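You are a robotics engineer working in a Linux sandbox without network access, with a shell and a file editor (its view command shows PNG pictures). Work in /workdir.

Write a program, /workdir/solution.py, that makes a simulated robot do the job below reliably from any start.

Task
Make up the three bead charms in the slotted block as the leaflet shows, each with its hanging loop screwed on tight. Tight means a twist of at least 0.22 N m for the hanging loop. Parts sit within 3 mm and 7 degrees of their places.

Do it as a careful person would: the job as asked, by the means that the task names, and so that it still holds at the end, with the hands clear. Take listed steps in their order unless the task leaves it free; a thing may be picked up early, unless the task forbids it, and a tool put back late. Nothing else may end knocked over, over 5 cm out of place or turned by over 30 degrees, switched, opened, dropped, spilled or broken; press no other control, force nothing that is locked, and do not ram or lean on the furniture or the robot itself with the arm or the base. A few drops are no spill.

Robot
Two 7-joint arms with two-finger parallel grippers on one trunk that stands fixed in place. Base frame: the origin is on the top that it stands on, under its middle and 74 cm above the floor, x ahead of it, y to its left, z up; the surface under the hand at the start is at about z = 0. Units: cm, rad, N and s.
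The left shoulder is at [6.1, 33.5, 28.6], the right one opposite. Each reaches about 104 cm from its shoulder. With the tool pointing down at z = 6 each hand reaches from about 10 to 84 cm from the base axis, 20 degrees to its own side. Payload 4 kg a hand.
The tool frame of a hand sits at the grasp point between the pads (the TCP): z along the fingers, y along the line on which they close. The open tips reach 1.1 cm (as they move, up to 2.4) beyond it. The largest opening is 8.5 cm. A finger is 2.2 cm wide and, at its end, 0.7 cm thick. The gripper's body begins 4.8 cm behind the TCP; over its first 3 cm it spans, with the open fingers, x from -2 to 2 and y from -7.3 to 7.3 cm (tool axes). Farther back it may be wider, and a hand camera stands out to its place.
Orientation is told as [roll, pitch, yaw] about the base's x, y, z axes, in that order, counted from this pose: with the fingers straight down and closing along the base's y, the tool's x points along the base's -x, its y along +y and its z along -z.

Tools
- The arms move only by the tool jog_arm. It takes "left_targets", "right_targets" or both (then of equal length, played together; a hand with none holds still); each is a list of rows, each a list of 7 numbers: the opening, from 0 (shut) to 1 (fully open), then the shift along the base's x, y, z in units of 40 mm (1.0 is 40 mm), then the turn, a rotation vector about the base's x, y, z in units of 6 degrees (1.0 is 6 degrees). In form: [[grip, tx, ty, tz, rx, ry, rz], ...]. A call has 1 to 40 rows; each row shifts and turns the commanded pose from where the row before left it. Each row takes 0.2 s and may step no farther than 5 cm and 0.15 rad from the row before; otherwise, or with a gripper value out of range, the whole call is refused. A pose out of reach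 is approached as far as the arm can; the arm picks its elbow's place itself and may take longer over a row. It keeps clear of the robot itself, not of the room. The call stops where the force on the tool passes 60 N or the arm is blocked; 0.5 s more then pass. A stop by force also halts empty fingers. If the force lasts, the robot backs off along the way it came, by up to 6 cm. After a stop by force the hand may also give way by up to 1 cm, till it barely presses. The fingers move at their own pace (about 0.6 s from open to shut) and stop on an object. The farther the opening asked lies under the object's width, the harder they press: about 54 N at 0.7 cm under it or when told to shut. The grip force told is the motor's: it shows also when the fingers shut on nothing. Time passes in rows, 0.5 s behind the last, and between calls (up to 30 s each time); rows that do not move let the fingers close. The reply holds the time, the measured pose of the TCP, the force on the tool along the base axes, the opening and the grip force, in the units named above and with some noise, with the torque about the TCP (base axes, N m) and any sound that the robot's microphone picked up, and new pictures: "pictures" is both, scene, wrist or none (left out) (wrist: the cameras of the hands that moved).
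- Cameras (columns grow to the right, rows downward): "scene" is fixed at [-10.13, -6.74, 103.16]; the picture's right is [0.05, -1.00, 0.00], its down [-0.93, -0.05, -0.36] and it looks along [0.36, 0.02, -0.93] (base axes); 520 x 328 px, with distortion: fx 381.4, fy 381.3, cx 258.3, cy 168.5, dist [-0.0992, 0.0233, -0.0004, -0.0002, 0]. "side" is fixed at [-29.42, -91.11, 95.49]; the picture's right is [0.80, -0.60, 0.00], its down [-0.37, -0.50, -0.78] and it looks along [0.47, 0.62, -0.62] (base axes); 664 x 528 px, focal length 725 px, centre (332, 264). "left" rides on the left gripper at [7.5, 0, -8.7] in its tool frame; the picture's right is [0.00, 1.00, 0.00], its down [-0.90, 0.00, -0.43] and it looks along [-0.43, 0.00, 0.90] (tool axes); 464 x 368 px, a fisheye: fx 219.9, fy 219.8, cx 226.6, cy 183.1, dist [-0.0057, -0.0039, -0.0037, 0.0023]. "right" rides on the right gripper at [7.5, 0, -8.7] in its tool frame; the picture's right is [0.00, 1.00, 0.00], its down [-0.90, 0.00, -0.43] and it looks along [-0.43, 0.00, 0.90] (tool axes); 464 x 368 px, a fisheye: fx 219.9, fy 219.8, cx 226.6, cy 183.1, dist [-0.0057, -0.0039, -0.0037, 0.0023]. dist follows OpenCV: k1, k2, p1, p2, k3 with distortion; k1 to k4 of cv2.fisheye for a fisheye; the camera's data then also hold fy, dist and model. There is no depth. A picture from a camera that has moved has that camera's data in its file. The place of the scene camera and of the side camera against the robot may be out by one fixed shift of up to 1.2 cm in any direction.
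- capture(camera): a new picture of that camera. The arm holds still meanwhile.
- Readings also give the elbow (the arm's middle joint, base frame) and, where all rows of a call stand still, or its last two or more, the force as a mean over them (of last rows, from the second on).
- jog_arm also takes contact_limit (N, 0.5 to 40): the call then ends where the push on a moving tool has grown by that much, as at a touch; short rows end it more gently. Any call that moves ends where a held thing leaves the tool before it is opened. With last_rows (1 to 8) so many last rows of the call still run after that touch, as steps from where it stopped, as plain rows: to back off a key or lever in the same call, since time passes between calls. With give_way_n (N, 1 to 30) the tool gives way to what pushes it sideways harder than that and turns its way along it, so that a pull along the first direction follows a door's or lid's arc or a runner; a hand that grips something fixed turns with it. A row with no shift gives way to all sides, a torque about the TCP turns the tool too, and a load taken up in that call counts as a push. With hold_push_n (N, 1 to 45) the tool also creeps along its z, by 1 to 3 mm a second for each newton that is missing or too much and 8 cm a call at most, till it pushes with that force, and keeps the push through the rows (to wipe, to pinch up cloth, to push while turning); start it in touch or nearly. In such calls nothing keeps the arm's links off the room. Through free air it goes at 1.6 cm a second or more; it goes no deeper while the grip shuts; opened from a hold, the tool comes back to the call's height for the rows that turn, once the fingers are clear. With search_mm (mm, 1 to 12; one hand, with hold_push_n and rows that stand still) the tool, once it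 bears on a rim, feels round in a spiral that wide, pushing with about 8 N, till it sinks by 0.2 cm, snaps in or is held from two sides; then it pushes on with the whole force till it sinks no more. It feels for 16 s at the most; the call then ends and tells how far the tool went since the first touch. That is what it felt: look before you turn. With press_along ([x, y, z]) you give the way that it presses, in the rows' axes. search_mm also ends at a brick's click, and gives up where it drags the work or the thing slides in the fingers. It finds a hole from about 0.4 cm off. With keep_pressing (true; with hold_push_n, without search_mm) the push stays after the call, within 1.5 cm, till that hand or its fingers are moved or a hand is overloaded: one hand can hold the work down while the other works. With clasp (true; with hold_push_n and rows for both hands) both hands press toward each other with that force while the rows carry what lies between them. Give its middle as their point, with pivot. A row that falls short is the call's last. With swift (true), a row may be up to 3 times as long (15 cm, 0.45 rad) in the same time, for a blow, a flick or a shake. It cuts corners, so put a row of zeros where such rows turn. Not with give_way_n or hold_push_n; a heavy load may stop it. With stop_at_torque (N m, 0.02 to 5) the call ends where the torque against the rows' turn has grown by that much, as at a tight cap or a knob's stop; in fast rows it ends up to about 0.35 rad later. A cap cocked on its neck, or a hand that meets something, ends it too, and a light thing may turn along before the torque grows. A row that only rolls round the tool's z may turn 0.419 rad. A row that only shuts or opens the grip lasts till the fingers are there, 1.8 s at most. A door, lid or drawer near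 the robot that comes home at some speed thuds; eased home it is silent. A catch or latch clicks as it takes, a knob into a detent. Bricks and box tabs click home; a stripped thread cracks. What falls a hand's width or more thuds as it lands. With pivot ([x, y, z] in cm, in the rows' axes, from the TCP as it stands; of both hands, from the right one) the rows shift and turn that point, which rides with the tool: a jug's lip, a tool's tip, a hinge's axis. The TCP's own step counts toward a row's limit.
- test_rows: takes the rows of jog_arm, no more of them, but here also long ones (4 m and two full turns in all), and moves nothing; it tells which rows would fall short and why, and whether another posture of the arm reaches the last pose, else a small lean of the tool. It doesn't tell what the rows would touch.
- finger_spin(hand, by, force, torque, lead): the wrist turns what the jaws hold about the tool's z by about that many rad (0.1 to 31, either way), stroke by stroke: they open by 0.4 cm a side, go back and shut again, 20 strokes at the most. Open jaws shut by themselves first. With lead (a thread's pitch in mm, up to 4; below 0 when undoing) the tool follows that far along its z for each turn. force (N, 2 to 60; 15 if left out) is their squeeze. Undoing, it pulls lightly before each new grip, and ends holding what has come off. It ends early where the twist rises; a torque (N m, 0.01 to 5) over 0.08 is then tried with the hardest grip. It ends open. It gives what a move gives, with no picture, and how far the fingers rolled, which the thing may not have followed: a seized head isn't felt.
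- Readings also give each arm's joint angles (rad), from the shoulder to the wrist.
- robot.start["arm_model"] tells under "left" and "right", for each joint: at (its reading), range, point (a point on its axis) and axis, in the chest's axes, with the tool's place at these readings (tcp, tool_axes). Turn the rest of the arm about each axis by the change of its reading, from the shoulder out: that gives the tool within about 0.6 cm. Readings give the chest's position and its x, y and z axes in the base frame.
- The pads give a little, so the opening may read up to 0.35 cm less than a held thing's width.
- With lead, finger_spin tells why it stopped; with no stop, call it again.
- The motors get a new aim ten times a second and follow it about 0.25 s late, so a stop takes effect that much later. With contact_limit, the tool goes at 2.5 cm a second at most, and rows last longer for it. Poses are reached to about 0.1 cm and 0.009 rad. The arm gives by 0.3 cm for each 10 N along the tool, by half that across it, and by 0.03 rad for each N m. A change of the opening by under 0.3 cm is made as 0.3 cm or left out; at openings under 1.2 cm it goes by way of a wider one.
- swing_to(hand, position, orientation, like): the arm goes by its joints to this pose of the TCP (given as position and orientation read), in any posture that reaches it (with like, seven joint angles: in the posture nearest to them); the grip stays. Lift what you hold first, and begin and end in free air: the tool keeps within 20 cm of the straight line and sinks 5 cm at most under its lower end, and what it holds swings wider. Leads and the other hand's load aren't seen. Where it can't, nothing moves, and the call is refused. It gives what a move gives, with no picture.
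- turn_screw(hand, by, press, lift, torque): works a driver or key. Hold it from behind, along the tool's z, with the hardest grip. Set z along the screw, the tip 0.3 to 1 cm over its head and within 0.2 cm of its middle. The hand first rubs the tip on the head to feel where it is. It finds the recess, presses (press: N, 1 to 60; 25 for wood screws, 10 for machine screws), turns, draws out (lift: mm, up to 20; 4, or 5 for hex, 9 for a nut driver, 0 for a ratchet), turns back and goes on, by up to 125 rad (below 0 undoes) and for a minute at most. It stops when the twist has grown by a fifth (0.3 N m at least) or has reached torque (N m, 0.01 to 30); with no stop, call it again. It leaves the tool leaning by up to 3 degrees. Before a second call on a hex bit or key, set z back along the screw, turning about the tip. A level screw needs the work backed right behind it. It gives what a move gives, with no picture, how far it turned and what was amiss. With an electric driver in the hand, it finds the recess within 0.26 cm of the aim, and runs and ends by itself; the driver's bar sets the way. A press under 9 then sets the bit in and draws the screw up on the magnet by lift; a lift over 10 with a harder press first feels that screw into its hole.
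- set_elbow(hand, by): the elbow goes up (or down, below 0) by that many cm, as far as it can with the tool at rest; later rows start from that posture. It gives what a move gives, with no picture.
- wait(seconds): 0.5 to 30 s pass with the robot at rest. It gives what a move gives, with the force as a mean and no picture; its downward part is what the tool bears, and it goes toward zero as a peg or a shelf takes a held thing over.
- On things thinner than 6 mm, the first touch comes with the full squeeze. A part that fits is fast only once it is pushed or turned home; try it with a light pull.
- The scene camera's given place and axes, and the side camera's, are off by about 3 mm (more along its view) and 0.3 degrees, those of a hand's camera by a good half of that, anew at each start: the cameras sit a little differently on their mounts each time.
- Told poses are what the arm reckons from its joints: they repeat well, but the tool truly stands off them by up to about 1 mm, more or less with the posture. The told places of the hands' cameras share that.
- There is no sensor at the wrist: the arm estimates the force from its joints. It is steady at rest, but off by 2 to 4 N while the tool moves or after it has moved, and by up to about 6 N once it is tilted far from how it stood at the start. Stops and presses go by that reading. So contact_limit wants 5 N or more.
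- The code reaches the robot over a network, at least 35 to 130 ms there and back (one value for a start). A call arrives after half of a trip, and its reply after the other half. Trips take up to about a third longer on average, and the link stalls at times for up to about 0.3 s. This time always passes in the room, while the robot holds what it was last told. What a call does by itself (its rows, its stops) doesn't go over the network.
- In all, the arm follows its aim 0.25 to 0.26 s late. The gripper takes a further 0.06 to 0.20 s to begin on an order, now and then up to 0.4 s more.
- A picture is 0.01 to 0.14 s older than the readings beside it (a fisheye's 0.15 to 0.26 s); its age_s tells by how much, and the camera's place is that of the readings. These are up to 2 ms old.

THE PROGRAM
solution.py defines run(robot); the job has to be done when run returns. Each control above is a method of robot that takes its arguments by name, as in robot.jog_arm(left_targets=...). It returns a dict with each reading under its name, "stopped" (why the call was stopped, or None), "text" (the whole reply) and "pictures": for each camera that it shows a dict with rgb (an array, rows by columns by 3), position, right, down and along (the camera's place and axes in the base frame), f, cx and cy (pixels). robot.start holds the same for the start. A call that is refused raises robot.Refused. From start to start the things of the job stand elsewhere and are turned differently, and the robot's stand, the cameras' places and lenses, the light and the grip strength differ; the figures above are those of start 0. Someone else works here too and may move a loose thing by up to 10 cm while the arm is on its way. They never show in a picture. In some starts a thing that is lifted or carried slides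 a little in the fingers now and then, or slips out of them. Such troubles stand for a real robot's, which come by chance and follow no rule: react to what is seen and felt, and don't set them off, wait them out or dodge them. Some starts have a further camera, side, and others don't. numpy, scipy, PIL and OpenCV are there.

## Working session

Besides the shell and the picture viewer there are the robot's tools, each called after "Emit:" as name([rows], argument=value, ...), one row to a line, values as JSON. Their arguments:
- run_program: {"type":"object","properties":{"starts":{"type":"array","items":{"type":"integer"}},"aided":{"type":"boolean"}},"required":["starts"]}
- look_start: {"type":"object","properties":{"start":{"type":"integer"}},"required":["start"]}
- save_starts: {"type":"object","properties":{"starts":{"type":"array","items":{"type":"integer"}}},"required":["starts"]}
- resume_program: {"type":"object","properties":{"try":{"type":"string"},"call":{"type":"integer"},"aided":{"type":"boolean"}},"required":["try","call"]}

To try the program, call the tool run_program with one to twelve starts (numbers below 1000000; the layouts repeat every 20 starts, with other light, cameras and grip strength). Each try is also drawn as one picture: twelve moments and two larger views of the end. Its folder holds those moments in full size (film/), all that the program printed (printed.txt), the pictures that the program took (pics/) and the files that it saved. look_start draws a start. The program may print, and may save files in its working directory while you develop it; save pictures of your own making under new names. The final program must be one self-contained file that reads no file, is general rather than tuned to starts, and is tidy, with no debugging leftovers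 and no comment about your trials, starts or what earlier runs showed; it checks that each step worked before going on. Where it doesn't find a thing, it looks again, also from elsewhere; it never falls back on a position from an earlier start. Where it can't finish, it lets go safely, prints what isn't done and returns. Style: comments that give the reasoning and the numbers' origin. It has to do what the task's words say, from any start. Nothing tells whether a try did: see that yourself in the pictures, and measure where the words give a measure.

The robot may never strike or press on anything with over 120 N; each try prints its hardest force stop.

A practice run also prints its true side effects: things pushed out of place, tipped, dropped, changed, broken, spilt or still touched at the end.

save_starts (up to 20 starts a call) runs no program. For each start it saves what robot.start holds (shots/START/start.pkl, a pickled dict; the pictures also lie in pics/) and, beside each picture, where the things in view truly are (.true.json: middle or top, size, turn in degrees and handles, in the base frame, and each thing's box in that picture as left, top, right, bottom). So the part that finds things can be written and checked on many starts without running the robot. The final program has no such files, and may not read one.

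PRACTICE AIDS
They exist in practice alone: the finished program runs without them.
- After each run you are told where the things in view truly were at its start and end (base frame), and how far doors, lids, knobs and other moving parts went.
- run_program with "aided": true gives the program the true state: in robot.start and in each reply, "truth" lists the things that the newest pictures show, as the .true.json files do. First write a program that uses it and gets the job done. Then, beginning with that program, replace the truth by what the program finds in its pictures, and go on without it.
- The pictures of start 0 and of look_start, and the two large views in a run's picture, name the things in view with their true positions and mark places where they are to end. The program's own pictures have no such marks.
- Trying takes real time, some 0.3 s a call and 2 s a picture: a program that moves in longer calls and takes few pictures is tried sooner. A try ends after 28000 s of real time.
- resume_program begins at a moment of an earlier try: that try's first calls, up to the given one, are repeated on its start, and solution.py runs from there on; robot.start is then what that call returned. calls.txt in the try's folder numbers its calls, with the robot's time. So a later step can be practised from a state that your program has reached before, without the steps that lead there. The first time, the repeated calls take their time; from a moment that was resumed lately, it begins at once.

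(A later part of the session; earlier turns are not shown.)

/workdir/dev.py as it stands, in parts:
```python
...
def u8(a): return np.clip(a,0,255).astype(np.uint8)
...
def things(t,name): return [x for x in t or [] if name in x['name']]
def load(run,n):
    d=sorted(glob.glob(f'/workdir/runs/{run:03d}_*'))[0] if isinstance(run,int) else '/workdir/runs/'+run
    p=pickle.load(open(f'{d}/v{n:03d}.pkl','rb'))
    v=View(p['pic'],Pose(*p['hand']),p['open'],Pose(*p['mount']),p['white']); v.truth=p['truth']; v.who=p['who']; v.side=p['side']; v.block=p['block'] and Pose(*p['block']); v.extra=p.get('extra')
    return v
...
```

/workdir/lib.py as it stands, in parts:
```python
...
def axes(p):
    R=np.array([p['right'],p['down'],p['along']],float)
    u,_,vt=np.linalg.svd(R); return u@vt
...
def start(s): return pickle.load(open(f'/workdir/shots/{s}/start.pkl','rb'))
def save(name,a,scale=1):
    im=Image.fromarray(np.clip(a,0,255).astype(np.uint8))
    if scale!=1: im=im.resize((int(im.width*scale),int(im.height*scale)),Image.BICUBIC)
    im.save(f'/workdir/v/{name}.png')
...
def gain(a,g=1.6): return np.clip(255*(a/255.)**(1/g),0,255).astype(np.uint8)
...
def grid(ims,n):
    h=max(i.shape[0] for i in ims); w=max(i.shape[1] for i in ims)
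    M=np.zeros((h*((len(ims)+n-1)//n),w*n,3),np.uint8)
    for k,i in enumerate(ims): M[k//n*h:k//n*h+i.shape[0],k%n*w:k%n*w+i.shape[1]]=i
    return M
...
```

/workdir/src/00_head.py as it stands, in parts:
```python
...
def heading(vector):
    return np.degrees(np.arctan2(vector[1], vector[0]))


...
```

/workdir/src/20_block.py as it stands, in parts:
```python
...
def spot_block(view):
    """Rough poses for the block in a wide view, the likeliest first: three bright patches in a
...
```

```bash
cd /workdir && echo S3; sed -n '/^\[1[2-6][0-9]s/p' runs/024_start3/log.txt | cut -c1-330; echo; grep -B8 -A8 SLID runs/024_start3/log.txt | cut -c1-220; echo S1; cat runs/024_start1/log.txt | cut -c1-200; echo S2; sed -n '/^\[7[2-7][0-9]s/p' runs/024_start2/log.txt | cut -c1-200
```

```text
S3
[125s v11]    -> 0.07 [118.  23.  61. 136.  63.  21.  59.]
[132s v12] look l ['attempt', 'stand_bar'] [36.6  7.4  9.8] [  0. -45.   0.] [ 77  35   9 140 104  38   7]
[132s v12]    HELD bar true-pred [ 0.    0.06 -0.09] tool [0.06 0.06 0.07] tilt 1 yaw -90.00 open 0.36
[138s v12] sunk [ 0.01 -0.03  0.11]
[141s v13] look l ['attempt', 'stand_bar'] [33.7  7.4  9.6] [  0. -45.  -0.] [ 82  35   6 141 100  41   4]
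[142s v13] swing l [30.49 29.15 17.5 ] [165.   0.   0.] [  9.   3.   0. 131.   0.  45.   6.]
[147s v13]    -> 0.02 [ 13.   3.   4. 131.  -0.  45.   6.]
[149s v14] look l ['view_down', 'view_from'] [30.5 29.2 16.1] [165.  -0.   0.] [ 12   5   5 133  -1  42   8]
[150s v14] swing l [37.73  4.09 17.5 ] [90. 45. -0.] [ 12.  24.   0. 127.   0.  16.  77.]
[156s v14]    -> 0.03 [-22.  33. -47. 126. -53.  24. 120.]
[160s v14]    ! l [37.75  3.98  8.22] [90. 44. -1.] [-24  56 -56 129 -53   0 132] [-1.6  1.6 16.3] stops so far: 1, the hardest at 61 N | stopped in row 1 (left hand): the force on the tool passed its limit at 61 N (the readings are from after the stop); the commanded pose is now the measured one
[160s v14] TROUBLE stand_bar (1,) the left arm cannot get to [37.7  4.1  7.3]
[161s v14]    ! l [37.77  4.02 19.55] [90. 45. -0.] [-23  30 -47 125 -51  28 117] [-1.9  0.1 -1.3] stops so far: 1, the hardest at 61 N
[162s v14]    ! l [37.76  4.   19.56] [90. 45. -0.] [-23  30 -47 125 -51  28 117] [-1.5  0.5 -1.5] stops so far: 1, the hardest at 61 N
[163s v14]    ! l [37.76  4.   19.56] [90. 45. -0.] [-23  30 -47 125 -51  28 117] [-1.6  0.5 -1.5] stops so far: 1, the hardest at 61 N
[163s v14] swing l [30.49 29.15 17.5 ] [165.   0.   0.] [  9.   3.   0. 131.   0.  45.   6.]
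[169s v14]    ! l [30.48 29.08 17.51] [165.   0.   0.] [  3   3  -6 131   1  45   6] [-0.2  0.   0.4] stops so far: 1, the hardest at 61 N
[169s v14]    -> 0.07 [  3.   3.  -6. 131.   1.  45.   6.]

[442s v42]    ! r [ 42.17 -27.39   3.03] [180.   0.   0.] [  9  35   0 122   0  23  -9] [ 0.8 -0.1  2.8] stops so far: 1, the hardest at 61 N
[443s v42]    ! r [ 42.17 -27.39   3.03] [180.   0.   0.] [  9  35   0 122   0  23  -9] [ 0.9 -0.1  2.7] stops so far: 1, the hardest at 61 N
[443s v43] look r ['thread_bead', 'pick_bead'] [ 42.2 -27.4   3. ] [180.   0.   0.] [  9  35   0 122   0  23  -9]
[443s v43] jaws 2.19
[444s v43]    ! r [ 42.2  -27.48   6.62] [180.   0.   0.] [  8  30   0 120   0  30  -8] [ 1.3  0.4 -0.6] stops so far: 1, the hardest at 61 N
[446s v43]    ! r [ 42.23 -27.42  17.56] [180.   0.   0.] [  8  17   0 113   0  50  -9] [ 1.4 -0.1  1.2] stops so far: 1, the hardest at 61 N
[446s v43] swing r [37.7  -5.52 17.5 ] [-135.    0.    0.] [ 41.  23.   0. 103.   0.  53.   4.]
[448s v43]    ! r [37.7  -5.5  17.43] [-135.    0.   -0.] [ 41  23   0 103   0  53   4] [ 1.  -0.6  1.5] stops so far: 1, the hardest at 61 N
[448s v43]    SLID spacer disc [ 0.03 -0.08 -0.8 ] tilt 0 yaw -117.00 at [37.7, -5.4, 16.2] open 2.16 tcp [37.7  -5.5  17.43] [-135.    0.   -0.]
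[448s v43]    -> 0.07 [ 41.  23.   0. 103.  -0.  53.   4.]
[448s v43]    ! r [37.7  -5.6  16.37] [-135.   -0.    0.] [ 41  24   0 104   0  52   5] [0.3 0.2 2.1] stops so far: 1, the hardest at 61 N
[449s v43]    ! r [37.69 -5.61 16.41] [-135.   -0.    0.] [ 41  24   0 104   0  52   5] [0.3 0.4 2. ] stops so far: 1, the hardest at 61 N
[449s v44] look r ['attempt', 'thread_bead'] [37.7 -5.6 16.4] [-135.   -0.    0.] [ 41  24   0 104   0  52   5]
[449s v44] held hole [0. 0. 0.] 0.00 2.16
[449s v44] tip [ 0.07 -0.01 11.  ] 0.87
[449s v44]    HELD spacer true-pred [-0.01  0.09  0.87] tool [ 0.06 -0.07 -0.87] tilt 0 yaw -116.00 open 2.16
[450s v44]    ! r [37.8  -5.45 14.7 ] [-135.   -0.    0.] [ 41  26   0 105   0  49   4] [ 0.2 -0.7  2.2] stops so far: 1, the hardest at 61 N
S1
[8s v-1] swing r [ 35.08 -32.89  26.96] [180.   0.   0.] [  0.   1.   0. 113.   0.  66.  -0.]
[16s v-1]    -> 0.03 [ 19.   0.  19. 114.  -0.  66.   1.]
[21s v-1] swing l [34.97 32.98 26.88] [180.   0.   0.] [  0.   0.   0. 114.   0.  66.  -0.]
[28s v-1]    -> 0.03 [-13.   1. -13. 113.   0.  66.   0.]
[29s v-1] swing l [33. 10. 27.] [180.   0.   0.] [ 40.   9.   0. 104.   0.  67. -40.]
[32s v-1]    -> 0.05 [ 39.   9.  -1. 104.  -0.  67. -40.]
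[34s v0] look l ['_run_code', 'find_block'] [33.  10.  27.1] [180.   0.  -0.] [ 39   9  -1 104   1  67 -41]
[36s v0] swing l [-6.97  1.01 17.5 ] [ 71. -12.  -0.] [112.  23.   0. 106.   0.  63.  -3.]
S2
[722s v67]    -> 0.03 [  2.  24.   0. 130.  -0.  26. -31.]
[724s v68] look r ['thread_bead', 'pick_bead'] [ 37.  -32.1   7.2] [150.   0.  -0.] [  2  25   1 130   0  24 -31]
[724s v68] top [ 37.   -32.08   2.67] 0.49 [ 0.14 -0.14  0.  ]
[724s v68]    TRUE purple err [ 0.    0.02 -0.33] 0
[735s v69] look r ['thread_bead', 'pick_bead'] [ 37.1 -32.1   2.9] [150.   0.  -0.] [  2  32   0 132  -1  16 -31]
[735s v69] jaws 2.65
[738s v69] swing r [37.82  1.07 17.5 ] [-135.    0.   -0.] [47. 29.  0. 94.  0. 57. -2.]
[740s v69]    -> 0.06 [47. 28.  1. 95. -1. 57. -1.]
[742s v70] look r ['attempt', 'thread_bead'] [37.9  1.  16.8] [-135.    0.    0.] [47 29  1 95  0 56 -1]
[742s v70] held hole [-0.21 -0.   -0.  ] 0.82 2.65
[742s v70] tip [ 0.01 -0.01 11.  ] 0.81
[742s v70]    HELD purple true-pred [0.07 0.16 0.42] tool [ 0.16 -0.06 -0.42] tilt 1 yaw -13.00 open 2.65
[750s v70]    ! r [37.92  1.15 14.23] [-135.    0.   -0.] [47 31  0 97 -1 52 -1] [ 0.5 -1.2  0.2] stopped in row 3 (right hand): CONTACT
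[750s v70] rim (0, 0) 11.31
[756s v70]    ! r [38.18  1.16 14.24] [-135.    0.   -0.] [47 31  0 96  0 52 -1] [ 0.4 -0.4  0.7] stopped in row 10 (right hand): CONTACT
[758s v70]    ! r [38.04  1.06 14.22] [-135.    0.   -0.] [47 31  0 97  0 52 -1] [ 0.8 -0.3  0.4] stopped in row 4 (right hand): CONTACT
[758s v70] rim (0.2, 0) 11.30
[766s v70] down 0.03
[768s v70] swing r [ 35.85 -21.4   17.5 ] [-150.    0.    0.] [ 21.  12.   0. 120.   0.  47.   9.]
[770s v70]    -> 0.07 [ 22.  12.   2. 120.  -1.  48.  10.]
[773s v71] look r ['view_down', 'view_from'] [ 35.8 -21.4   7.7] [-150.    0.    0.] [ 22  25   1 128  -1  27  10]
[773s v71] hole orange 1.65 [ 42.81 -17.4    3.  ] 0.48 [-0.06 -0.14  1.6 ]
[773s v71] grasp [-135.    0.    0.] [10, 9, 8, 7, 13, 16, 53, 63, 50, 17, 2, 3, 4, 5, 7, 8, 17, 22]
[774s v71] swing r [ 42.81 -17.4    7.69] [-135.    0.    0.] [ 23.  32.   0. 114.   0.  35.  22.]
[776s v71]    -> 0.06 [ 23.  32.  -0. 114.   0.  35.  22.]
[778s v72] look r ['thread_bead', 'pick_bead'] [ 42.8 -17.4   7.2] [-135.   -0.    0.] [ 23  32   0 114   0  34  22]
[778s v72] top [ 42.82 -17.4    2.77] 0.71 [0.11 0.09 0.  ]
[778s v72]    TRUE orange err [-0.08 -0.1  -0.23] 0
```

```bash
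cd /workdir && echo S6; sed -n '/^\[\(4[6-9]\|5[0-5]\)[0-9]s/p' runs/024_start6/log.txt | grep -v -e '   ->' -e swing| cut -c1-200; echo S0;  sed -n '/^\[3[2-4][0-9]s/p' runs/024_start0/log.txt | cut -c1-200; grep '!' runs/024_start0/log.txt | grep -v CONTACT | cut -c1-330
```

```text
S6
[465s v44] look r ['attempt', 'thread_bead'] [32.7 -9.1 16.7] [-135.    1.   -0.] [ 39  17  -3 115   1  47   3]
[465s v44] held hole [-0.46  0.   -0.  ] 0.81 2.69
[465s v44] tip [ 0.05  0.04 11.  ] 0.87
[465s v44]    HELD yellow true-pred [-0.03 -0.08  0.53] tool [-0.08  0.03 -0.53] tilt 0 yaw -39.00 open 2.69
[474s v44] down 0.00
[484s v45] look r ['view_down', 'view_from'] [ 28.3 -24.8   7.7] [120.   0.   0.] [ 24  19   6 142  -5  19 -74]
[484s v45] hole teal 5.30 [ 32.61 -31.52   3.  ] 0.15 [ 0.9  -0.31  1.6 ]
[490s v46] look r ['view_down', 'view_from'] [ 29.8 -30.3   7.6] [105.   0.   0.] [ 15  19  11 142 -10  19 -70]
[499s v47] look r ['view_down', 'view_from'] [ 24.2 -37.7  15.3] [-150.   -0.    0.] [  5  -2  20 143   1  39  44]
[508s v48] look r ['view_down', 'view_from'] [ 22.7 -41.1  15.3] [-75.  -0.  -0.] [-13  -2  13 143   1  39 130]
[518s v49] look r ['view_down', 'view_from'] [ 24.3 -45.3  15.2] [150.   0.   0.] [-30   3   4 138   0  39   4]
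[525s v50] look r ['view_down', 'view_from'] [ 22.6 -41.8  15.2] [75.  0. -0.] [-26  -1   2 142   0  39 -78]
[533s v51] look r ['view_down', 'view_from'] [ 24.2 -24.8  15.3] [-150.   -0.   -0.] [ 23   1   0 141   0  39   7]
[542s v52] look r ['view_down', 'view_from'] [ 24.4 -27.5  15.2] [-60.  -0.  -0.] [ 17  -1   0 142   0  39 103]
[550s v53] look r ['view_down', 'view_from'] [ 25.5 -57.7  15.3] [135.  -0.   0.] [-51  14   1 123   0  43   8]
[555s v54] look r ['view_down', 'view_from'] [ 17.  -56.5  15.2] [120.  -0.   0.] [-63   8   2 132   0  40   5]
[555s v54] TROUBLE thread_bead (2, 'teal') the teal bead was not found
S0
[323s v28]    -> 0.04 [  46.    3.    5.  133.    7.   53. -151.]
[326s v29] look r ['view_down', 'view_from'] [ 22.6 -22.    6.5] [75. 10.  0.] [  44   23    3  143   11   23 -157]
[326s v29] hole dark 2.54 [ 21.18 -27.39   1.9 ] 0.61 [-0.05 -0.    0.5 ]
[326s v29] grasp [-165.  -18.    0.] [36, 30, 26, 23, 19, 18, 18, 19, 23, 26, 33]
[327s v29] swing r [ 21.65 -27.26   7.  ] [-165.  -18.    0.] [ 18.  25.   0. 139.   0.  33.  -3.]
[335s v29]    -> 0.06 [ 16.  25.  -3. 139.   0.  34.  -3.]
[337s v30] look r ['thread_bead', 'pick_bead'] [ 21.6 -27.3   6.2] [-165.  -18.   -0.] [ 16  27  -3 140   0  32  -3]
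[337s v30] top [ 21.19 -27.4    1.95] 0.62 [-0.04 -0.03  0.  ]
[337s v30]    TRUE dark err [-0.01  0.    0.05] 0
[347s v31] look r ['thread_bead', 'pick_bead'] [ 21.6 -27.3   3.3] [-165.  -18.   -0.] [ 16  33  -2 141   1  24  -4]
[347s v31] jaws 1.56
[348s v31] TROUBLE thread_bead (1, 'dark') the hand cannot work over slot 2
[973s v84]    ! l [40.28 58.39 11.47] [180.   0.  -0.] [-36  30   1 107  -1  43  37] [ 1.7 -0.5 -2.3] stops so far: 1, the hardest at 61 N | stopped in row 4 (left hand): the force on the tool passed its limit at 61 N (the readings are from after the stop); the commanded pose is now the measured one
[974s v84]    ! l [40.04 58.47  8.12] [-180.    1.   -1.] [-36  32   1 111  -1  35  37] [-8.7 -2.5 38.9] stops so far: 1, the hardest at 61 N
[975s v84]    ! l [40.   57.5   4.08] [180.  -1.   1.] [-36  38   1 110  -1  33  37] [ 2.4 -1.   0.8] stops so far: 1, the hardest at 61 N
```

```bash
cd /workdir && python3 -c "
from dev import *
ims=[gain(u8(load('024_start6',n).rgb),1.4) for n in (41,42,45)]+[gain(u8(load('024_start3',n).rgb),1.4) for n in (14,43,44)]
save('a',grid(ims,3))
for n in range(36,47):
    v=load('024_start6',n); print(n,v.who[-1],[(t['centre'],t['tilt']) for t in things(v.truth,'confetti') if t['centre'][2]<4])
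"; ls runs/024_start0/film
```

```text
36 thread_bead [([26.2, -27.8, 1.8], 0), ([26.2, -42.2, 1.8], 0), ([37.2, -32.6, 1.8], 0), ([31.7, -42.2, 1.8], 0), ([31.9, -31.1, 1.9], 116), ([37.2, -27.8, 1.8], 0)]
37 view_from [([26.2, -27.8, 1.8], 0), ([26.2, -42.2, 1.8], 0), ([37.2, -32.6, 1.8], 0), ([31.7, -42.2, 1.8], 0), ([31.9, -31.1, 1.9], 116), ([37.2, -27.8, 1.8], 0)]
38 pick_bead [([26.2, -27.8, 1.8], 0), ([26.2, -42.2, 1.8], 0), ([37.2, -32.6, 1.8], 0), ([31.7, -42.2, 1.8], 0), ([31.9, -31.1, 1.9], 116), ([37.2, -27.8, 1.8], 0)]
39 pick_bead [([26.3, -27.8, 1.8], 0), ([26.2, -42.2, 1.8], 0), ([37.2, -32.6, 1.8], 0), ([31.7, -42.2, 1.8], 0), ([31.9, -31.1, 1.9], 116), ([37.2, -27.8, 1.8], 0)]
40 thread_bead [([26.2, -42.2, 1.8], 0), ([37.2, -32.6, 1.8], 0), ([31.7, -42.2, 1.8], 0), ([31.9, -31.1, 1.9], 116), ([37.2, -27.8, 1.8], 0)]
41 view_from [([26.2, -42.2, 1.8], 0), ([37.2, -32.6, 1.8], 0), ([31.7, -42.2, 1.8], 0), ([31.9, -31.1, 1.9], 116), ([37.2, -27.8, 1.8], 0)]
42 pick_bead [([26.2, -42.2, 1.8], 0), ([37.2, -32.6, 1.8], 0), ([31.7, -42.2, 1.8], 0), ([31.9, -31.1, 1.9], 116), ([37.2, -27.8, 1.8], 0)]
43 pick_bead [([26.0, -42.3, 1.8], 0), ([37.1, -32.6, 1.8], 0), ([31.5, -42.3, 1.8], 0), ([31.8, -31.2, 1.9], 116), ([37.0, -27.9, 1.8], 0)]
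44 thread_bead [([26.0, -42.3, 1.8], 0), ([31.5, -42.3, 1.8], 0), ([31.8, -31.2, 1.9], 116), ([37.0, -27.9, 1.8], 0)]
45 view_from [([26.0, -42.3, 1.8], 0), ([31.5, -42.3, 1.8], 0), ([31.8, -31.2, 1.9], 116), ([37.0, -27.9, 1.8], 0)]
46 view_from [([26.0, -42.3, 1.8], 0), ([31.5, -42.3, 1.8], 0), ([31.8, -31.2, 1.9], 116), ([37.0, -27.9, 1.8], 0)]
00_0s.png
01_50s.png
02_77s.png
03_112s.png
04_164s.png
05_236s.png
06_305s.png
07_422s.png
08_593s.png
09_775s.png
10_867s.png
11_975s.png
```

View /workdir/v/a.png

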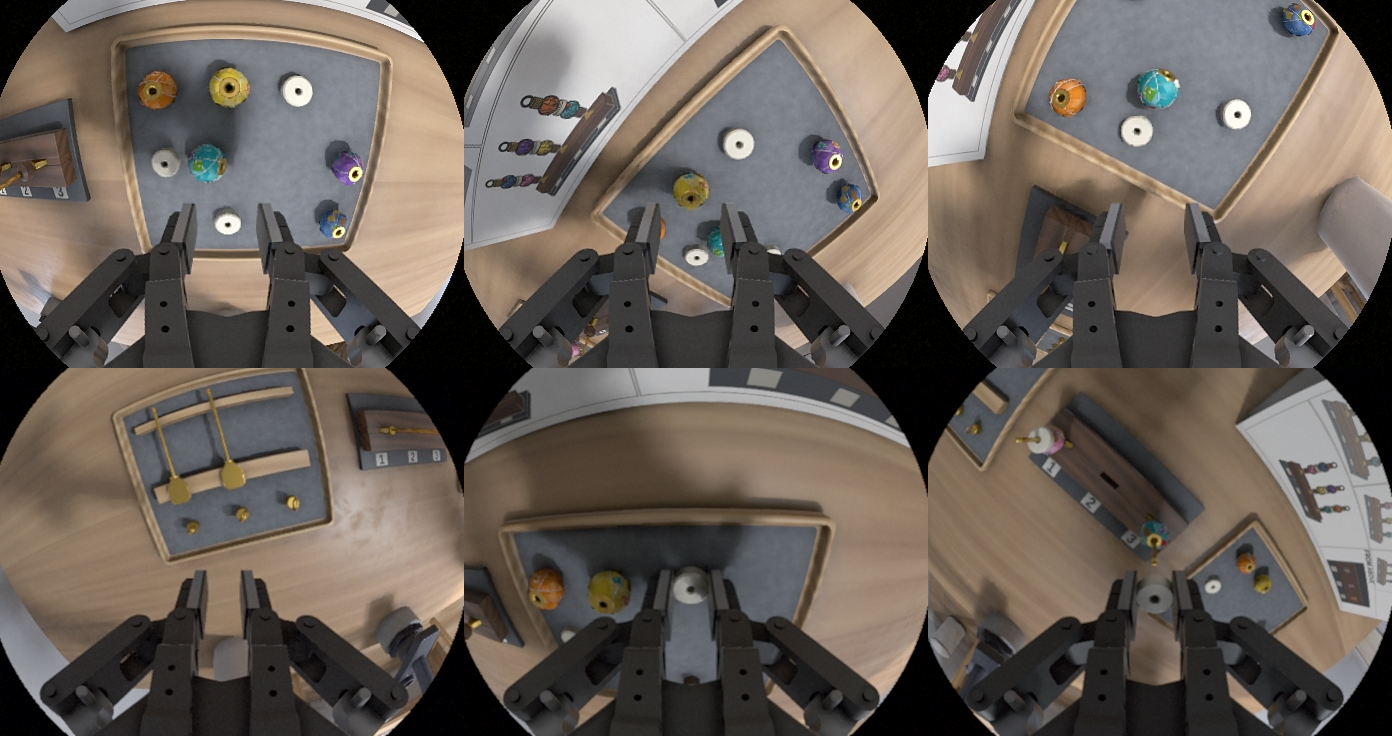

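View /workdir/runs/024_start0/film.png

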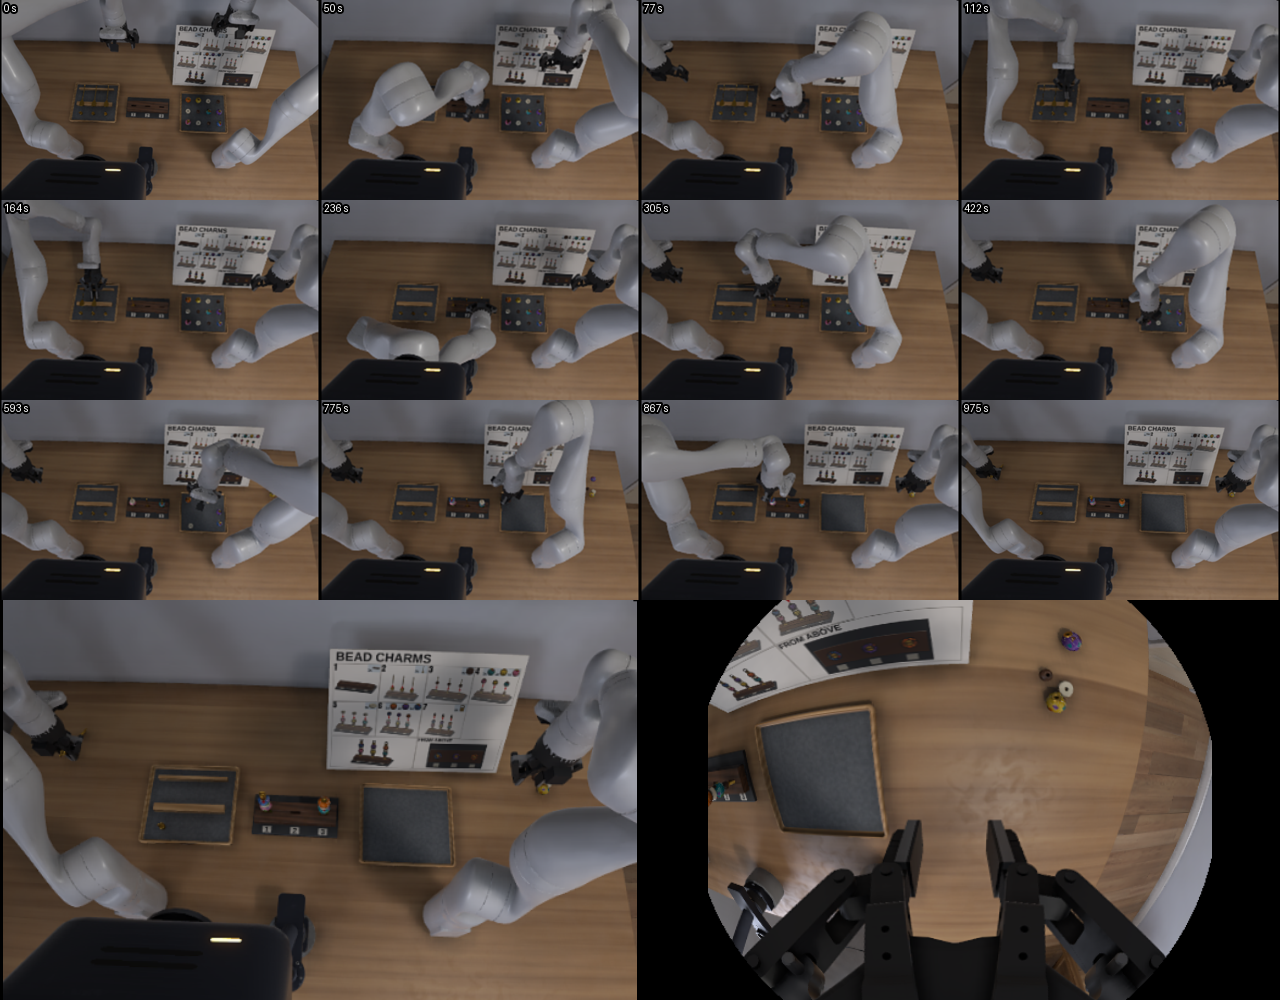

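```bash
cd /workdir && python3 -c "
from dev import *
import glob
for s in (0,2,3,5,6):
  last=None
  for n in range(len(glob.glob(f'runs/024_start{s}/v*.pkl'))):
    p=pickle.load(open(f'runs/024_start{s}/v{n:03d}.pkl','rb'))
    if last is None: last={}
    for t in p['truth'] or []:
        c=np.array(t['centre'])
        if c[2]>3.5: continue
        old=last.setdefault(t['name'],[])
        if not any(np.linalg.norm(c-o)<0.35 for o in old):
            old.append(c)
            if n>12 and (len(old)>{'c':6,'d':3,'s':3,'h':3}[t['name'][0]] or t['tilt']>5 and 'bar' not in t['name']): print(s,n,p['who'][-1],t['name'],c,t['tilt'],np.round(p['hand'][0],1))
"; grep -e 'v2[0-9]\]' runs/024_start6/log.txt | cut -c1-150 | head -50
```

```text
0 32 view_from dark wooden bead [ 40.6 -57.9   0.7] 0 [ 30.2 -39.3   7.6]
0 43 view_from confetti bead [ 37.2 -59.2   1.3] 138 [ 26.6 -20.    7.6]
0 44 pick_bead spacer disc [ 19.7 -19.1   1. ] 0 [ 26.8 -27.4   7.4]
0 55 view_from spacer disc [ 39.2 -60.6   0.5] 180 [ 30.2 -34.6   7.6]
2 65 pick_bead confetti bead [ 42.6 -17.7   1.8] 0 [ 31.  -32.2   2.9]
2 69 pick_bead confetti bead [ 37.2 -32.1   1.7] 1 [ 37.1 -32.1   2.9]
2 69 pick_bead confetti bead [ 42.9 -17.3   1.7] 0 [ 37.1 -32.1   2.9]
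6 29 view_from confetti bead [ 31.9 -31.1   1.9] 116 [ 30.  -40.3   7.7]
[211s v20] look l ['stand_bar', 'pick_bar'] [36.9 23.7  7.3] [-3. 45.  0.] [ -1  56 -22  87   7  84 161]
[211s v20] bar <[30.83 23.95  2.2 ] z[0.999, -0.054, 0.0] h-3.1> 0.97
[221s v21] look l ['stand_bar', 'pick_bar'] [36.9 23.6  3.4] [-3. 45. -0.] [ -1  61 -22  86   8  80 161]
[223s v21] swing l [ 31.5  -15.49  20.  ] [ -0. -45.  -0.] [86. 36.  0. 95.  0. 45. 94.]
[230s v21]    -> 0.04 [108.  39.  35.  96.  33.  47.  77.]
[234s v22] look l ['attempt', 'stand_bar'] [ 31.4 -15.5   9.8] [ -0. -45.   0.] [105  50  31  99  37  37  65]
[234s v22]    HELD bar true-pred [ 0.   -0.11 -0.11] tool [ 0.08 -0.11  0.08] tilt 0 yaw -90.00 open 0.35
[241s v22] sunk [0.07 0.   0.09]
[244s v23] look l ['attempt', 'stand_bar'] [ 28.7 -15.5   9.7] [ -0. -45.   0.] [105  49  26  99  41  41  60]
[245s v23] swing l [30. 46. 22.] [180.   0.   0.] [-28.   2.   0. 122.   0.  56.  28.]
[252s v23]    -> 0.06 [-20.   1.   8. 123.  -0.  56.  29.]
[253s v23] swing r [ 24.26 -37.7   22.02] [-150.    0.    0.] [-14. -10.   0. 133.   0.  57.  44.]
[255s v23]    -> 0.06 [-15. -11.  -1. 133.   0.  57.  45.]
[257s v24] look r ['view_down', 'view_from'] [ 24.2 -37.7  15.3] [-150.   -0.   -0.] [-15  -1   0 142   0  39  45]
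[258s v24] swing r [ 29.79 -39.79  15.32] [-105.    0.    0.] [-16.   6.   0. 134.   0.  40.  91.]
[261s v24]    -> 0.09 [-17.   6.  -1. 134.   0.  40.  91.]
[263s v25] look r ['view_down', 'view_from'] [ 29.8 -39.8   7.7] [-105.   -0.    0.] [-17  19  -1 141   1  20  90]
[263s v25] hole dark 2.30 [ 31.7  -32.58   1.9 ] 0.70 [-0.02  0.01  0.5 ]
[263s v25] grasp [180.   0.   0.] [36, 28, 19, 20, 24, 29, 29, 25, 23, 16, 21, 27, 29, 23, 17, 20, 26, 34, 36]
[265s v25] swing r [ 31.7  -32.58   7.72] [180.   0.   0.] [  1.  20.   0. 139.   0.  21.  -1.]
[270s v25]    -> 0.07 [  1.  20.   1. 139.  -0.  21.  -0.]
[272s v26] look r ['thread_bead', 'pick_bead'] [ 31.8 -32.6   6. ] [180.   0.  -0.] [  0  24   0 140  -1  16   1]
[272s v26] top [ 31.7  -32.57   1.87] 0.73 [0.02 0.02 0.  ]
[272s v26]    TRUE dark err [-0.    0.03 -0.03] 0
[281s v27] look r ['thread_bead', 'pick_bead'] [ 31.6 -32.6   3.2] [180.   0.   0.] [  1  30   0 142  -1   8   0]
[281s v27] jaws 1.60
[283s v27] swing r [32.63 -2.5  17.5 ] [-135.    0.    0.] [ 49.  22.   0. 106.   0.  52.  -4.]
[286s v27]    -> 0.06 [ 48.  22.  -1. 106.   1.  52.  -5.]
[288s v28] look r ['attempt', 'thread_bead'] [32.7 -2.5 16.5] [-135.    0.    0.] [ 48  23  -1 107   1  50  -4]
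[288s v28] held hole [-0.16 -0.04 -0.  ] 0.51 1.60
[288s v28] tip [ 0.02  0.02 11.  ] 0.90
[288s v28]    HELD dark true-pred [ 0.08 -0.   -0.02] tool [0.05 0.06 0.02] tilt 0 yaw -155.00 open 1.60
[298s v28] down 0.18
[301s v28] swing r [ 30.01 -40.29  17.5 ] [165.   0.   0.] [-17.   4.   0. 131.   0.  45.   2.]
[305s v28]    -> 0.01 [-10.   4.   8. 131.  -1.  45.   3.]
[307s v29] look r ['view_down', 'view_from'] [ 30.  -40.3   7.7] [165.   0.   0.] [-12  20   6 140  -6  20   8]
[307s v29] hole dark 2.64 [ 37.21 -42.15   1.9 ] 0.77 [0.   0.06 0.5 ]
[307s v29] grasp [165.   0.   0.] [18, 11, 10, 12, 10, 5, 3, 2, 1, 0, 1, 6, 11, 6, 8, 13, 13, 10, 11]
[308s v29] swing r [ 37.21 -42.15   7.68] [165.   0.   0.] [-16.  26.   0. 127.   0.  27.   1.]
[310s v29]    -> 0.05 [-16.  26.   0. 127.  -0.  28.   2.]
```

```bash
cd /workdir && python3 -c "
from dev import *
for n in range(24,31):
    v=load('024_start6',n); print(n,v.who[-1],[(t['centre'],t['tilt']) for t in things(v.truth,'confetti') if t['centre'][2]<4])
ims=[gain(u8(load('024_start6',n).rgb),1.4) for n in (24,25,26,27,28,29)]
save('a',grid(ims,3))
for n in range(42,46):
    v=load('024_start0',n); print(n,v.who[-1],[(t['centre'],t['tilt']) for t in things(v.truth,'spacer') if t['centre'][2]<4])
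"
```

```text
24 view_from [([26.2, -27.8, 1.8], 0), ([26.2, -42.2, 1.8], 0), ([37.2, -32.6, 1.8], 0), ([31.7, -42.2, 1.8], 0), ([31.7, -37.4, 1.8], 0), ([37.2, -27.8, 1.8], 0)]
25 view_from [([26.2, -27.8, 1.8], 0), ([26.2, -42.2, 1.8], 0), ([37.2, -32.6, 1.8], 0), ([31.7, -42.2, 1.8], 0), ([31.7, -37.4, 1.8], 0), ([37.2, -27.8, 1.8], 0)]
26 pick_bead [([26.2, -27.8, 1.8], 0), ([26.2, -42.2, 1.8], 0), ([37.2, -32.6, 1.8], 0), ([31.7, -42.2, 1.8], 0), ([31.7, -37.4, 1.8], 0), ([37.2, -27.8, 1.8], 0)]
27 pick_bead [([26.2, -27.8, 1.8], 0), ([26.2, -42.2, 1.8], 0), ([37.2, -32.6, 1.8], 0), ([31.7, -42.2, 1.8], 0), ([31.7, -37.4, 1.8], 0), ([37.2, -27.8, 1.8], 0)]
28 thread_bead [([26.2, -27.8, 1.8], 0), ([26.2, -42.2, 1.8], 0), ([37.2, -32.6, 1.8], 0), ([31.7, -42.2, 1.8], 0), ([31.7, -37.4, 1.8], 0), ([37.2, -27.8, 1.8], 0)]
29 view_from [([26.2, -27.8, 1.8], 0), ([26.2, -42.2, 1.8], 0), ([37.2, -32.6, 1.8], 0), ([31.7, -42.2, 1.8], 0), ([31.9, -31.1, 1.9], 116), ([37.2, -27.8, 1.8], 0)]
30 pick_bead [([26.2, -27.8, 1.8], 0), ([26.2, -42.2, 1.8], 0), ([37.2, -32.6, 1.8], 0), ([31.7, -42.2, 1.8], 0), ([31.9, -31.1, 1.9], 116), ([37.2, -27.8, 1.8], 0)]
42 pick_bead [([32.2, -27.4, 1.0], 0), ([26.7, -17.8, 1.0], 0), ([21.2, -22.6, 1.0], 0)]
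43 view_from [([32.2, -27.4, 1.0], 0), ([26.7, -17.8, 1.0], 0), ([21.2, -22.6, 1.0], 0)]
44 pick_bead [([32.2, -27.4, 1.0], 0), ([19.7, -19.1, 1.0], 0), ([21.2, -22.6, 1.0], 0)]
45 pick_bead [([32.2, -27.4, 1.0], 0), ([19.7, -19.1, 1.0], 0), ([21.2, -22.6, 1.0], 0)]
```

View /workdir/v/a.png

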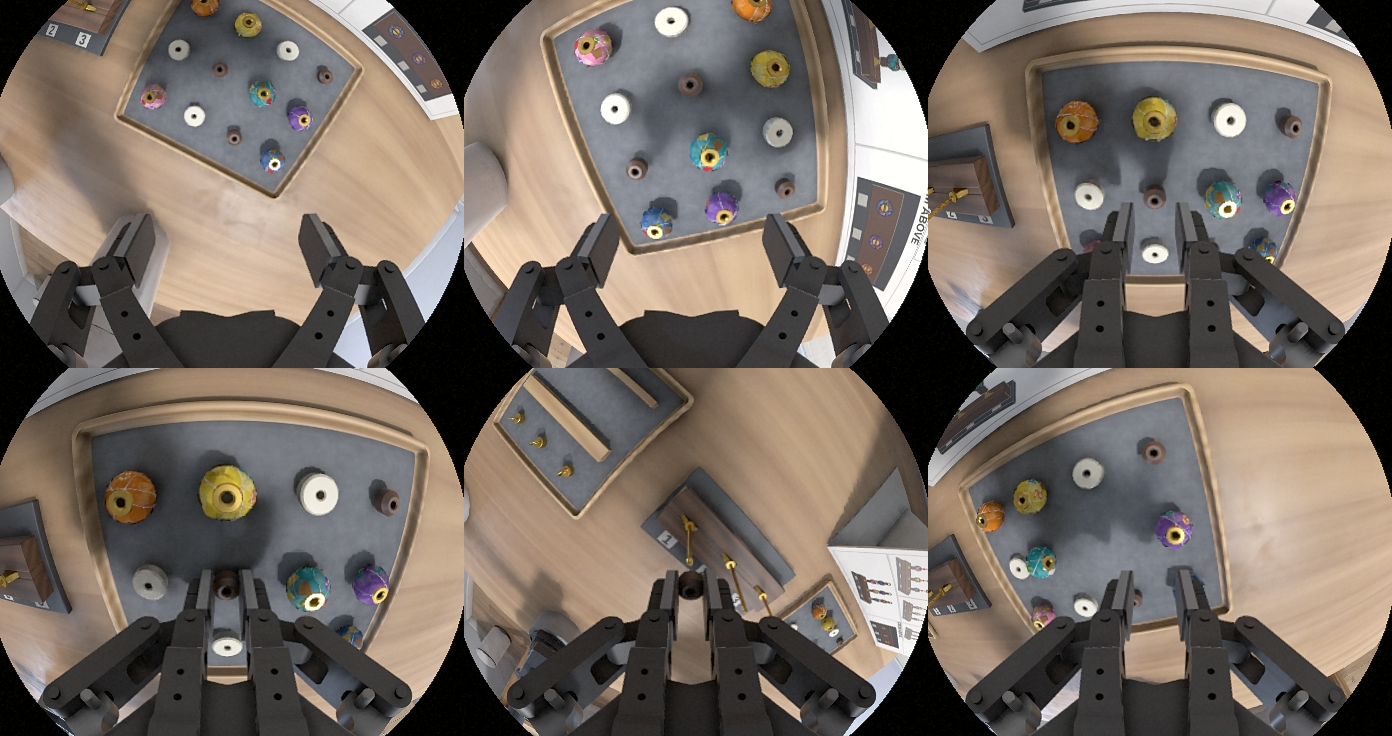

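```bash
cd /workdir && grep -h -e 'sunk (' runs/024_*/log.txt | cut -c1-60 | tr '\n' ';'; echo; grep -h -e 'HELD bar' -e 'sunk \[' runs/024_*/log.txt | cut -c1-130 | sed 's/true-pred//' ; grep -h -A2 -e 'held hole' runs/024_*/log.txt | grep -v -e '^--' -e ' tip ' | awk '{$1="";$2="";print}' | paste - - | sed 's/held hole//; s/HELD//; s/true-pred.*tool//; s/tilt.*//' | tr -s ' ' | sort -k5 | cut -c1-90 | paste - - 
```

```text
[859s v75] sunk (0, 0) 0.23;[919s v84] sunk (0, 0) 0.09;[925s v84] sunk (0.25, 0) 0.08;[931s v84] sunk (-0.25, 0) 0.08;[937s v84] sunk (0, 0.25) 0.05;[943s v84] sunk (0, -0.25) 0.06;[948s v84] sunk (0.25, 0.25) 0.04;[954s v84] sunk (-0.25, 0.25) 0.01;[959s v84] sunk (0.25, -0.25) 0.03;[965s v84] sunk (-0.25, -0.25) -0.00;[861s v80] sunk (0, 0) 0.20;[916s v89] sunk (0, 0) 0.20;[975s v98] sunk (0, 0) 0.22;[619s v61] sunk (0, 0) 0.20;[672s v70] sunk (0, 0) 0.19;[925s v83] sunk (0, 0) 0.19;[985s v92] sunk (0, 0) 0.19;[1053s v101] sunk (0, 0) 0.22;[854s v84] sunk (0, 0) 0.21;[903s v93] sunk (0, 0) 0.18;[956s v102] sunk (0, 0) 0.22;
[129s v12]    HELD bar  [ 0.06  0.01 -0.12] tool [0.04 0.   0.12] tilt 0 yaw -90.00 open 0.35
[136s v12] sunk [0.02 0.03 0.12]
[183s v17]    HELD bar  [-0.    0.01 -0.11] tool [0.08 0.01 0.08] tilt 0 yaw -90.00 open 0.35
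[190s v17] sunk [-0.03 -0.02  0.09]
[238s v22]    HELD bar  [ 0.02 -0.06 -0.09] tool [ 0.04 -0.06  0.08] tilt 0 yaw -90.00 open 0.35
[244s v22] sunk [-0.02 -0.01  0.08]
[138s v12]    HELD bar  [-0.03 -0.01 -0.06] tool [ 0.06 -0.01  0.02] tilt 0 yaw -90.00 open 0.35
[145s v12] sunk [-0.01  0.05  0.15]
[195s v17]    HELD bar  [ 0.02  0.06 -0.04] tool [0.01 0.06 0.04] tilt 0 yaw -90.00 open 0.35
[202s v17] sunk [-0.04 -0.08  0.09]
[269s v24]    HELD bar  [ 0.05  0.02 -0.03] tool [-0.01  0.02  0.05] tilt 0 yaw -90.00 open 0.35
[277s v24] sunk [0.03 0.03 0.09]
[132s v12]    HELD bar  [ 0.    0.06 -0.09] tool [0.06 0.06 0.07] tilt 1 yaw -90.00 open 0.36
[138s v12] sunk [ 0.01 -0.03  0.11]
[206s v18]    HELD bar  [ 0.01 -0.02 -0.05] tool [ 0.03 -0.02  0.04] tilt 0 yaw -90.00 open 0.36
[212s v18] sunk [ 0.04 -0.01  0.15]
[129s v12]    HELD bar  [ 0.01 -0.02 -0.07] tool [ 0.04 -0.02  0.06] tilt 0 yaw -90.00 open 0.36
[135s v12] sunk [ 0.   -0.03  0.12]
[183s v17]    HELD bar  [ 0.    0.   -0.09] tool [0.07 0.   0.07] tilt 0 yaw -90.00 open 0.36
[190s v17] sunk [0.06 0.01 0.11]
[249s v22]    HELD bar  [ 0.03 -0.05 -0.06] tool [ 0.02 -0.05  0.06] tilt 1 yaw -90.00 open 0.36
[255s v22] sunk [-0.07 -0.01  0.11]
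[129s v12]    HELD bar  [-0.02  0.05 -0.05] tool [0.05 0.05 0.02] tilt 0 yaw -90.00 open 0.35
[136s v12] sunk [0.03 0.02 0.04]
[182s v17]    HELD bar  [ 0.01  0.04 -0.07] tool [0.04 0.04 0.06] tilt 0 yaw -90.00 open 0.35
[188s v17] sunk [ 0.03 -0.02  0.13]
[234s v22]    HELD bar  [ 0.   -0.11 -0.11] tool [ 0.08 -0.11  0.08] tilt 0 yaw -90.00 open 0.35
[241s v22] sunk [0.07 0.   0.09]
 [-0.16 -0.04 -0. ] 0.51 1.60	 dark [0.05 0.06 0.02] 	 [ 0.04 0.02 -0.01] 0.62 2.18	 spacer [ 0.04 -0. -0.01] 
 [-0. -0.01 -0. ] 0.64 2.18	 spacer [0.09 0.02 0.02] 	 [-0.04 0.02 0. ] 0.66 2.21	 spacer [-0.07 0.03 0. ] 
 [-0.07 0.01 0. ] 0.66 2.67	 blue [ 0.03 -0.04 -0.02] 	 [-0.06 -0.06 -0. ] 0.67 1.59	 dark [-0.02 -0.08 -0.02] 
 [-0.03 0.02 0. ] 0.67 2.69	 pink [-0.01 -0.02 0.01] 	 [-0.04 0.03 0. ] 0.68 1.59	 dark [-0. 0.01 -0.01] 
 [-0.03 -0.02 0. ] 0.68 2.16	 spacer [ 0.06 -0. -0.03] 	 [-0.01 0.01 0. ] 0.70 2.16	 spacer [ 0.01 -0.01 -0.01] 
 [-0.05 -0.05 -0. ] 0.70 2.19	 spacer [-0.04 -0.01 -0.03] 	 [-0.07 -0.01 -0. ] 0.70 2.20	 spacer [ 0.02 0.04 -0.06] 
 [-0.03 -0.05 0. ] 0.70 2.68	 yellow [ 0.14 -0.06 0.01] 	 [-0.03 -0.04 -0. ] 0.71 2.19	 spacer [ 0. -0.01 -0.02] 
 [-0. -0.03 0. ] 0.73 1.57	 dark [-0.04 -0.03 -0.03] 	 [-0.12 0.02 0. ] 0.73 2.65	 down -0.02
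 [-0.01 -0.01 0. ] 0.74 1.60	 dark [-0.01 0.05 0.01] 	 [-0.07 -0.02 0. ] 0.75 2.64	 orange [ 0.04 0. -0.02] 
 [-0. 0.01 0. ] 0.77 2.64	 orange [ 0.05 -0.03 0.02] 	 [-0.02 0.01 0. ] 0.78 2.64	 teal [ 0.11 -0.03 -0.02] 
 [-0.04 0.01 0. ] 0.79 1.56	 dark [ 0.03 -0.04 -0.02] 	 [-0.11 -0.02 -0. ] 0.79 1.56	 dark [ 0.04 0.01 -0.07] 
 [-0.1 -0.02 0. ] 0.80 1.60	 dark [-0.02 -0.07 -0.02] 	 [-0.44 -0.03 -0. ] 0.80 2.67	 blue [ 0.01 -0.06 -0.45] 
 [-0.46 0. -0. ] 0.81 2.69	 yellow [-0.08 0.03 -0.53] 	 [-0.21 -0. -0. ] 0.82 2.65	 purple [ 0.16 -0.06 -0.42] 
 [-0.55 0. 0. ] 0.83 2.62	 purple [-0.12 0.02 -0.56] 	 [-0.07 0.01 0.01] 0.77 1.60	 dark [-0.01 0.02 -0.08] 
 [-0.23 -0.01 0.08] 0.74 1.60	 dark [-0.04 0.04 0.02] 	 [-0.06 -0. 0.01] 0.78 1.60	 dark [0.05 0.03 0.03] 
 [-0.06 0. 0.01] 0.67 2.15	 spacer [ 0.02 -0.03 0.01] 	 [0. 0. 0.] 0.00 2.16	 spacer [ 0.06 -0.07 -0.87] 
 [-0.07 0.01 0.02] 0.66 2.20	 spacer [0.03 0.01 0. ] 	 [-0.07 0.01 0.01] 0.71 2.62	 blue [-0.05 0.04 -0.01] 
 [-0.21 0. 0.08] 0.58 2.68	 blue [ 0.01 -0.02 -0.1 ] 	 [-0.09 -0.03 0.01] 0.67 2.68	 pink [ 0.02 -0.05 -0.02] 
 [-0.14 -0. 0.02] 0.68 2.68	 purple [-0.01 -0.01 -0.04] 	 [-0.1 -0.01 0.01] 0.74 2.68	 teal [ 0. -0.03 0.03] 
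 [-0.14 -0.02 0.06] 0.45 2.69	 blue [-0.04 -0.03 0.01] 	 [-0.21 0.02 0.03] 0.66 2.69	 pink [-0.07 -0.04 -0.01] 
 [ 0.02 -0. -0. ] 0.65 2.69	 orange [ 0.03 -0.06 0.02] 	 [ 0.06 0.01 -0. ] 0.68 1.56	 dark [ 0.11 0.04 -0.02] 
 [ 0.03 -0. -0. ] 0.69 2.64	 pink [ 0.15 -0.03 -0.08] 	 [ 0.01 0. -0. ] 0.70 2.69	 teal [ 0.12 -0.03 -0.06] 
 [ 0.01 -0.03 0. ] 0.73 2.16	 spacer [-0.06 -0.04 0. ] 	 [ 0. -0.02 0. ] 0.75 2.67	 teal [ 0.04 -0.07 0.06] 
 [ 0.01 -0.02 0. ] 0.76 1.57	 dark [ 0.01 -0.07 0.06] 	 [ 0.01 -0. -0. ] 0.76 2.18	 spacer [-0.02 0.01 0. ] 
 [ 0.12 -0.03 0. ] 0.76 2.65	 pink [ 0.08 -0.01 0.06] 	 [ 0.06 -0.04 -0. ] 0.77 2.67	 orange [ 0.12 -0.01 -0.04] 
 [ 0.13 -0.05 -0. ] 0.81 2.65	 yellow [ 0.17 0.01 -0. ] 	
```

```bash
cd /workdir && cat > t11.py <<'EOF'
from dev import *
ims=[]
for s in (0,1,2,3,5,6):
    v=load(f'024_start{s}',0)
    print(s,[(p.at[:2].round(1).tolist(),round(heading(p.axes[:,0]))) for p in spot_block(v)][:4])
for run,n in (('024_start1',0),('024_start0',0),('017_start4',50),('017_start4',31),('024_start0',5),('024_start0',9)):
    ims.append(gain(u8(load(run,n).rgb),1.6))
save('a',grid(ims,3))
EOF
python3 t11.py; python3 -c "
from lib import *
s=start(0); p=s['pictures']['side']; save('b',gain(p['rgb'],1.4),1.5)"
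```

```text
0 [([28.0, 1.0], 0)]
1 [([-6.4, -3.3], -32)]
2 [([37.8, 1.0], 0)]
3 [([37.6, 1.3], 0)]
5 [([27.8, 1.3], 0)]
6 [([33.0, -8.5], 4)]
```

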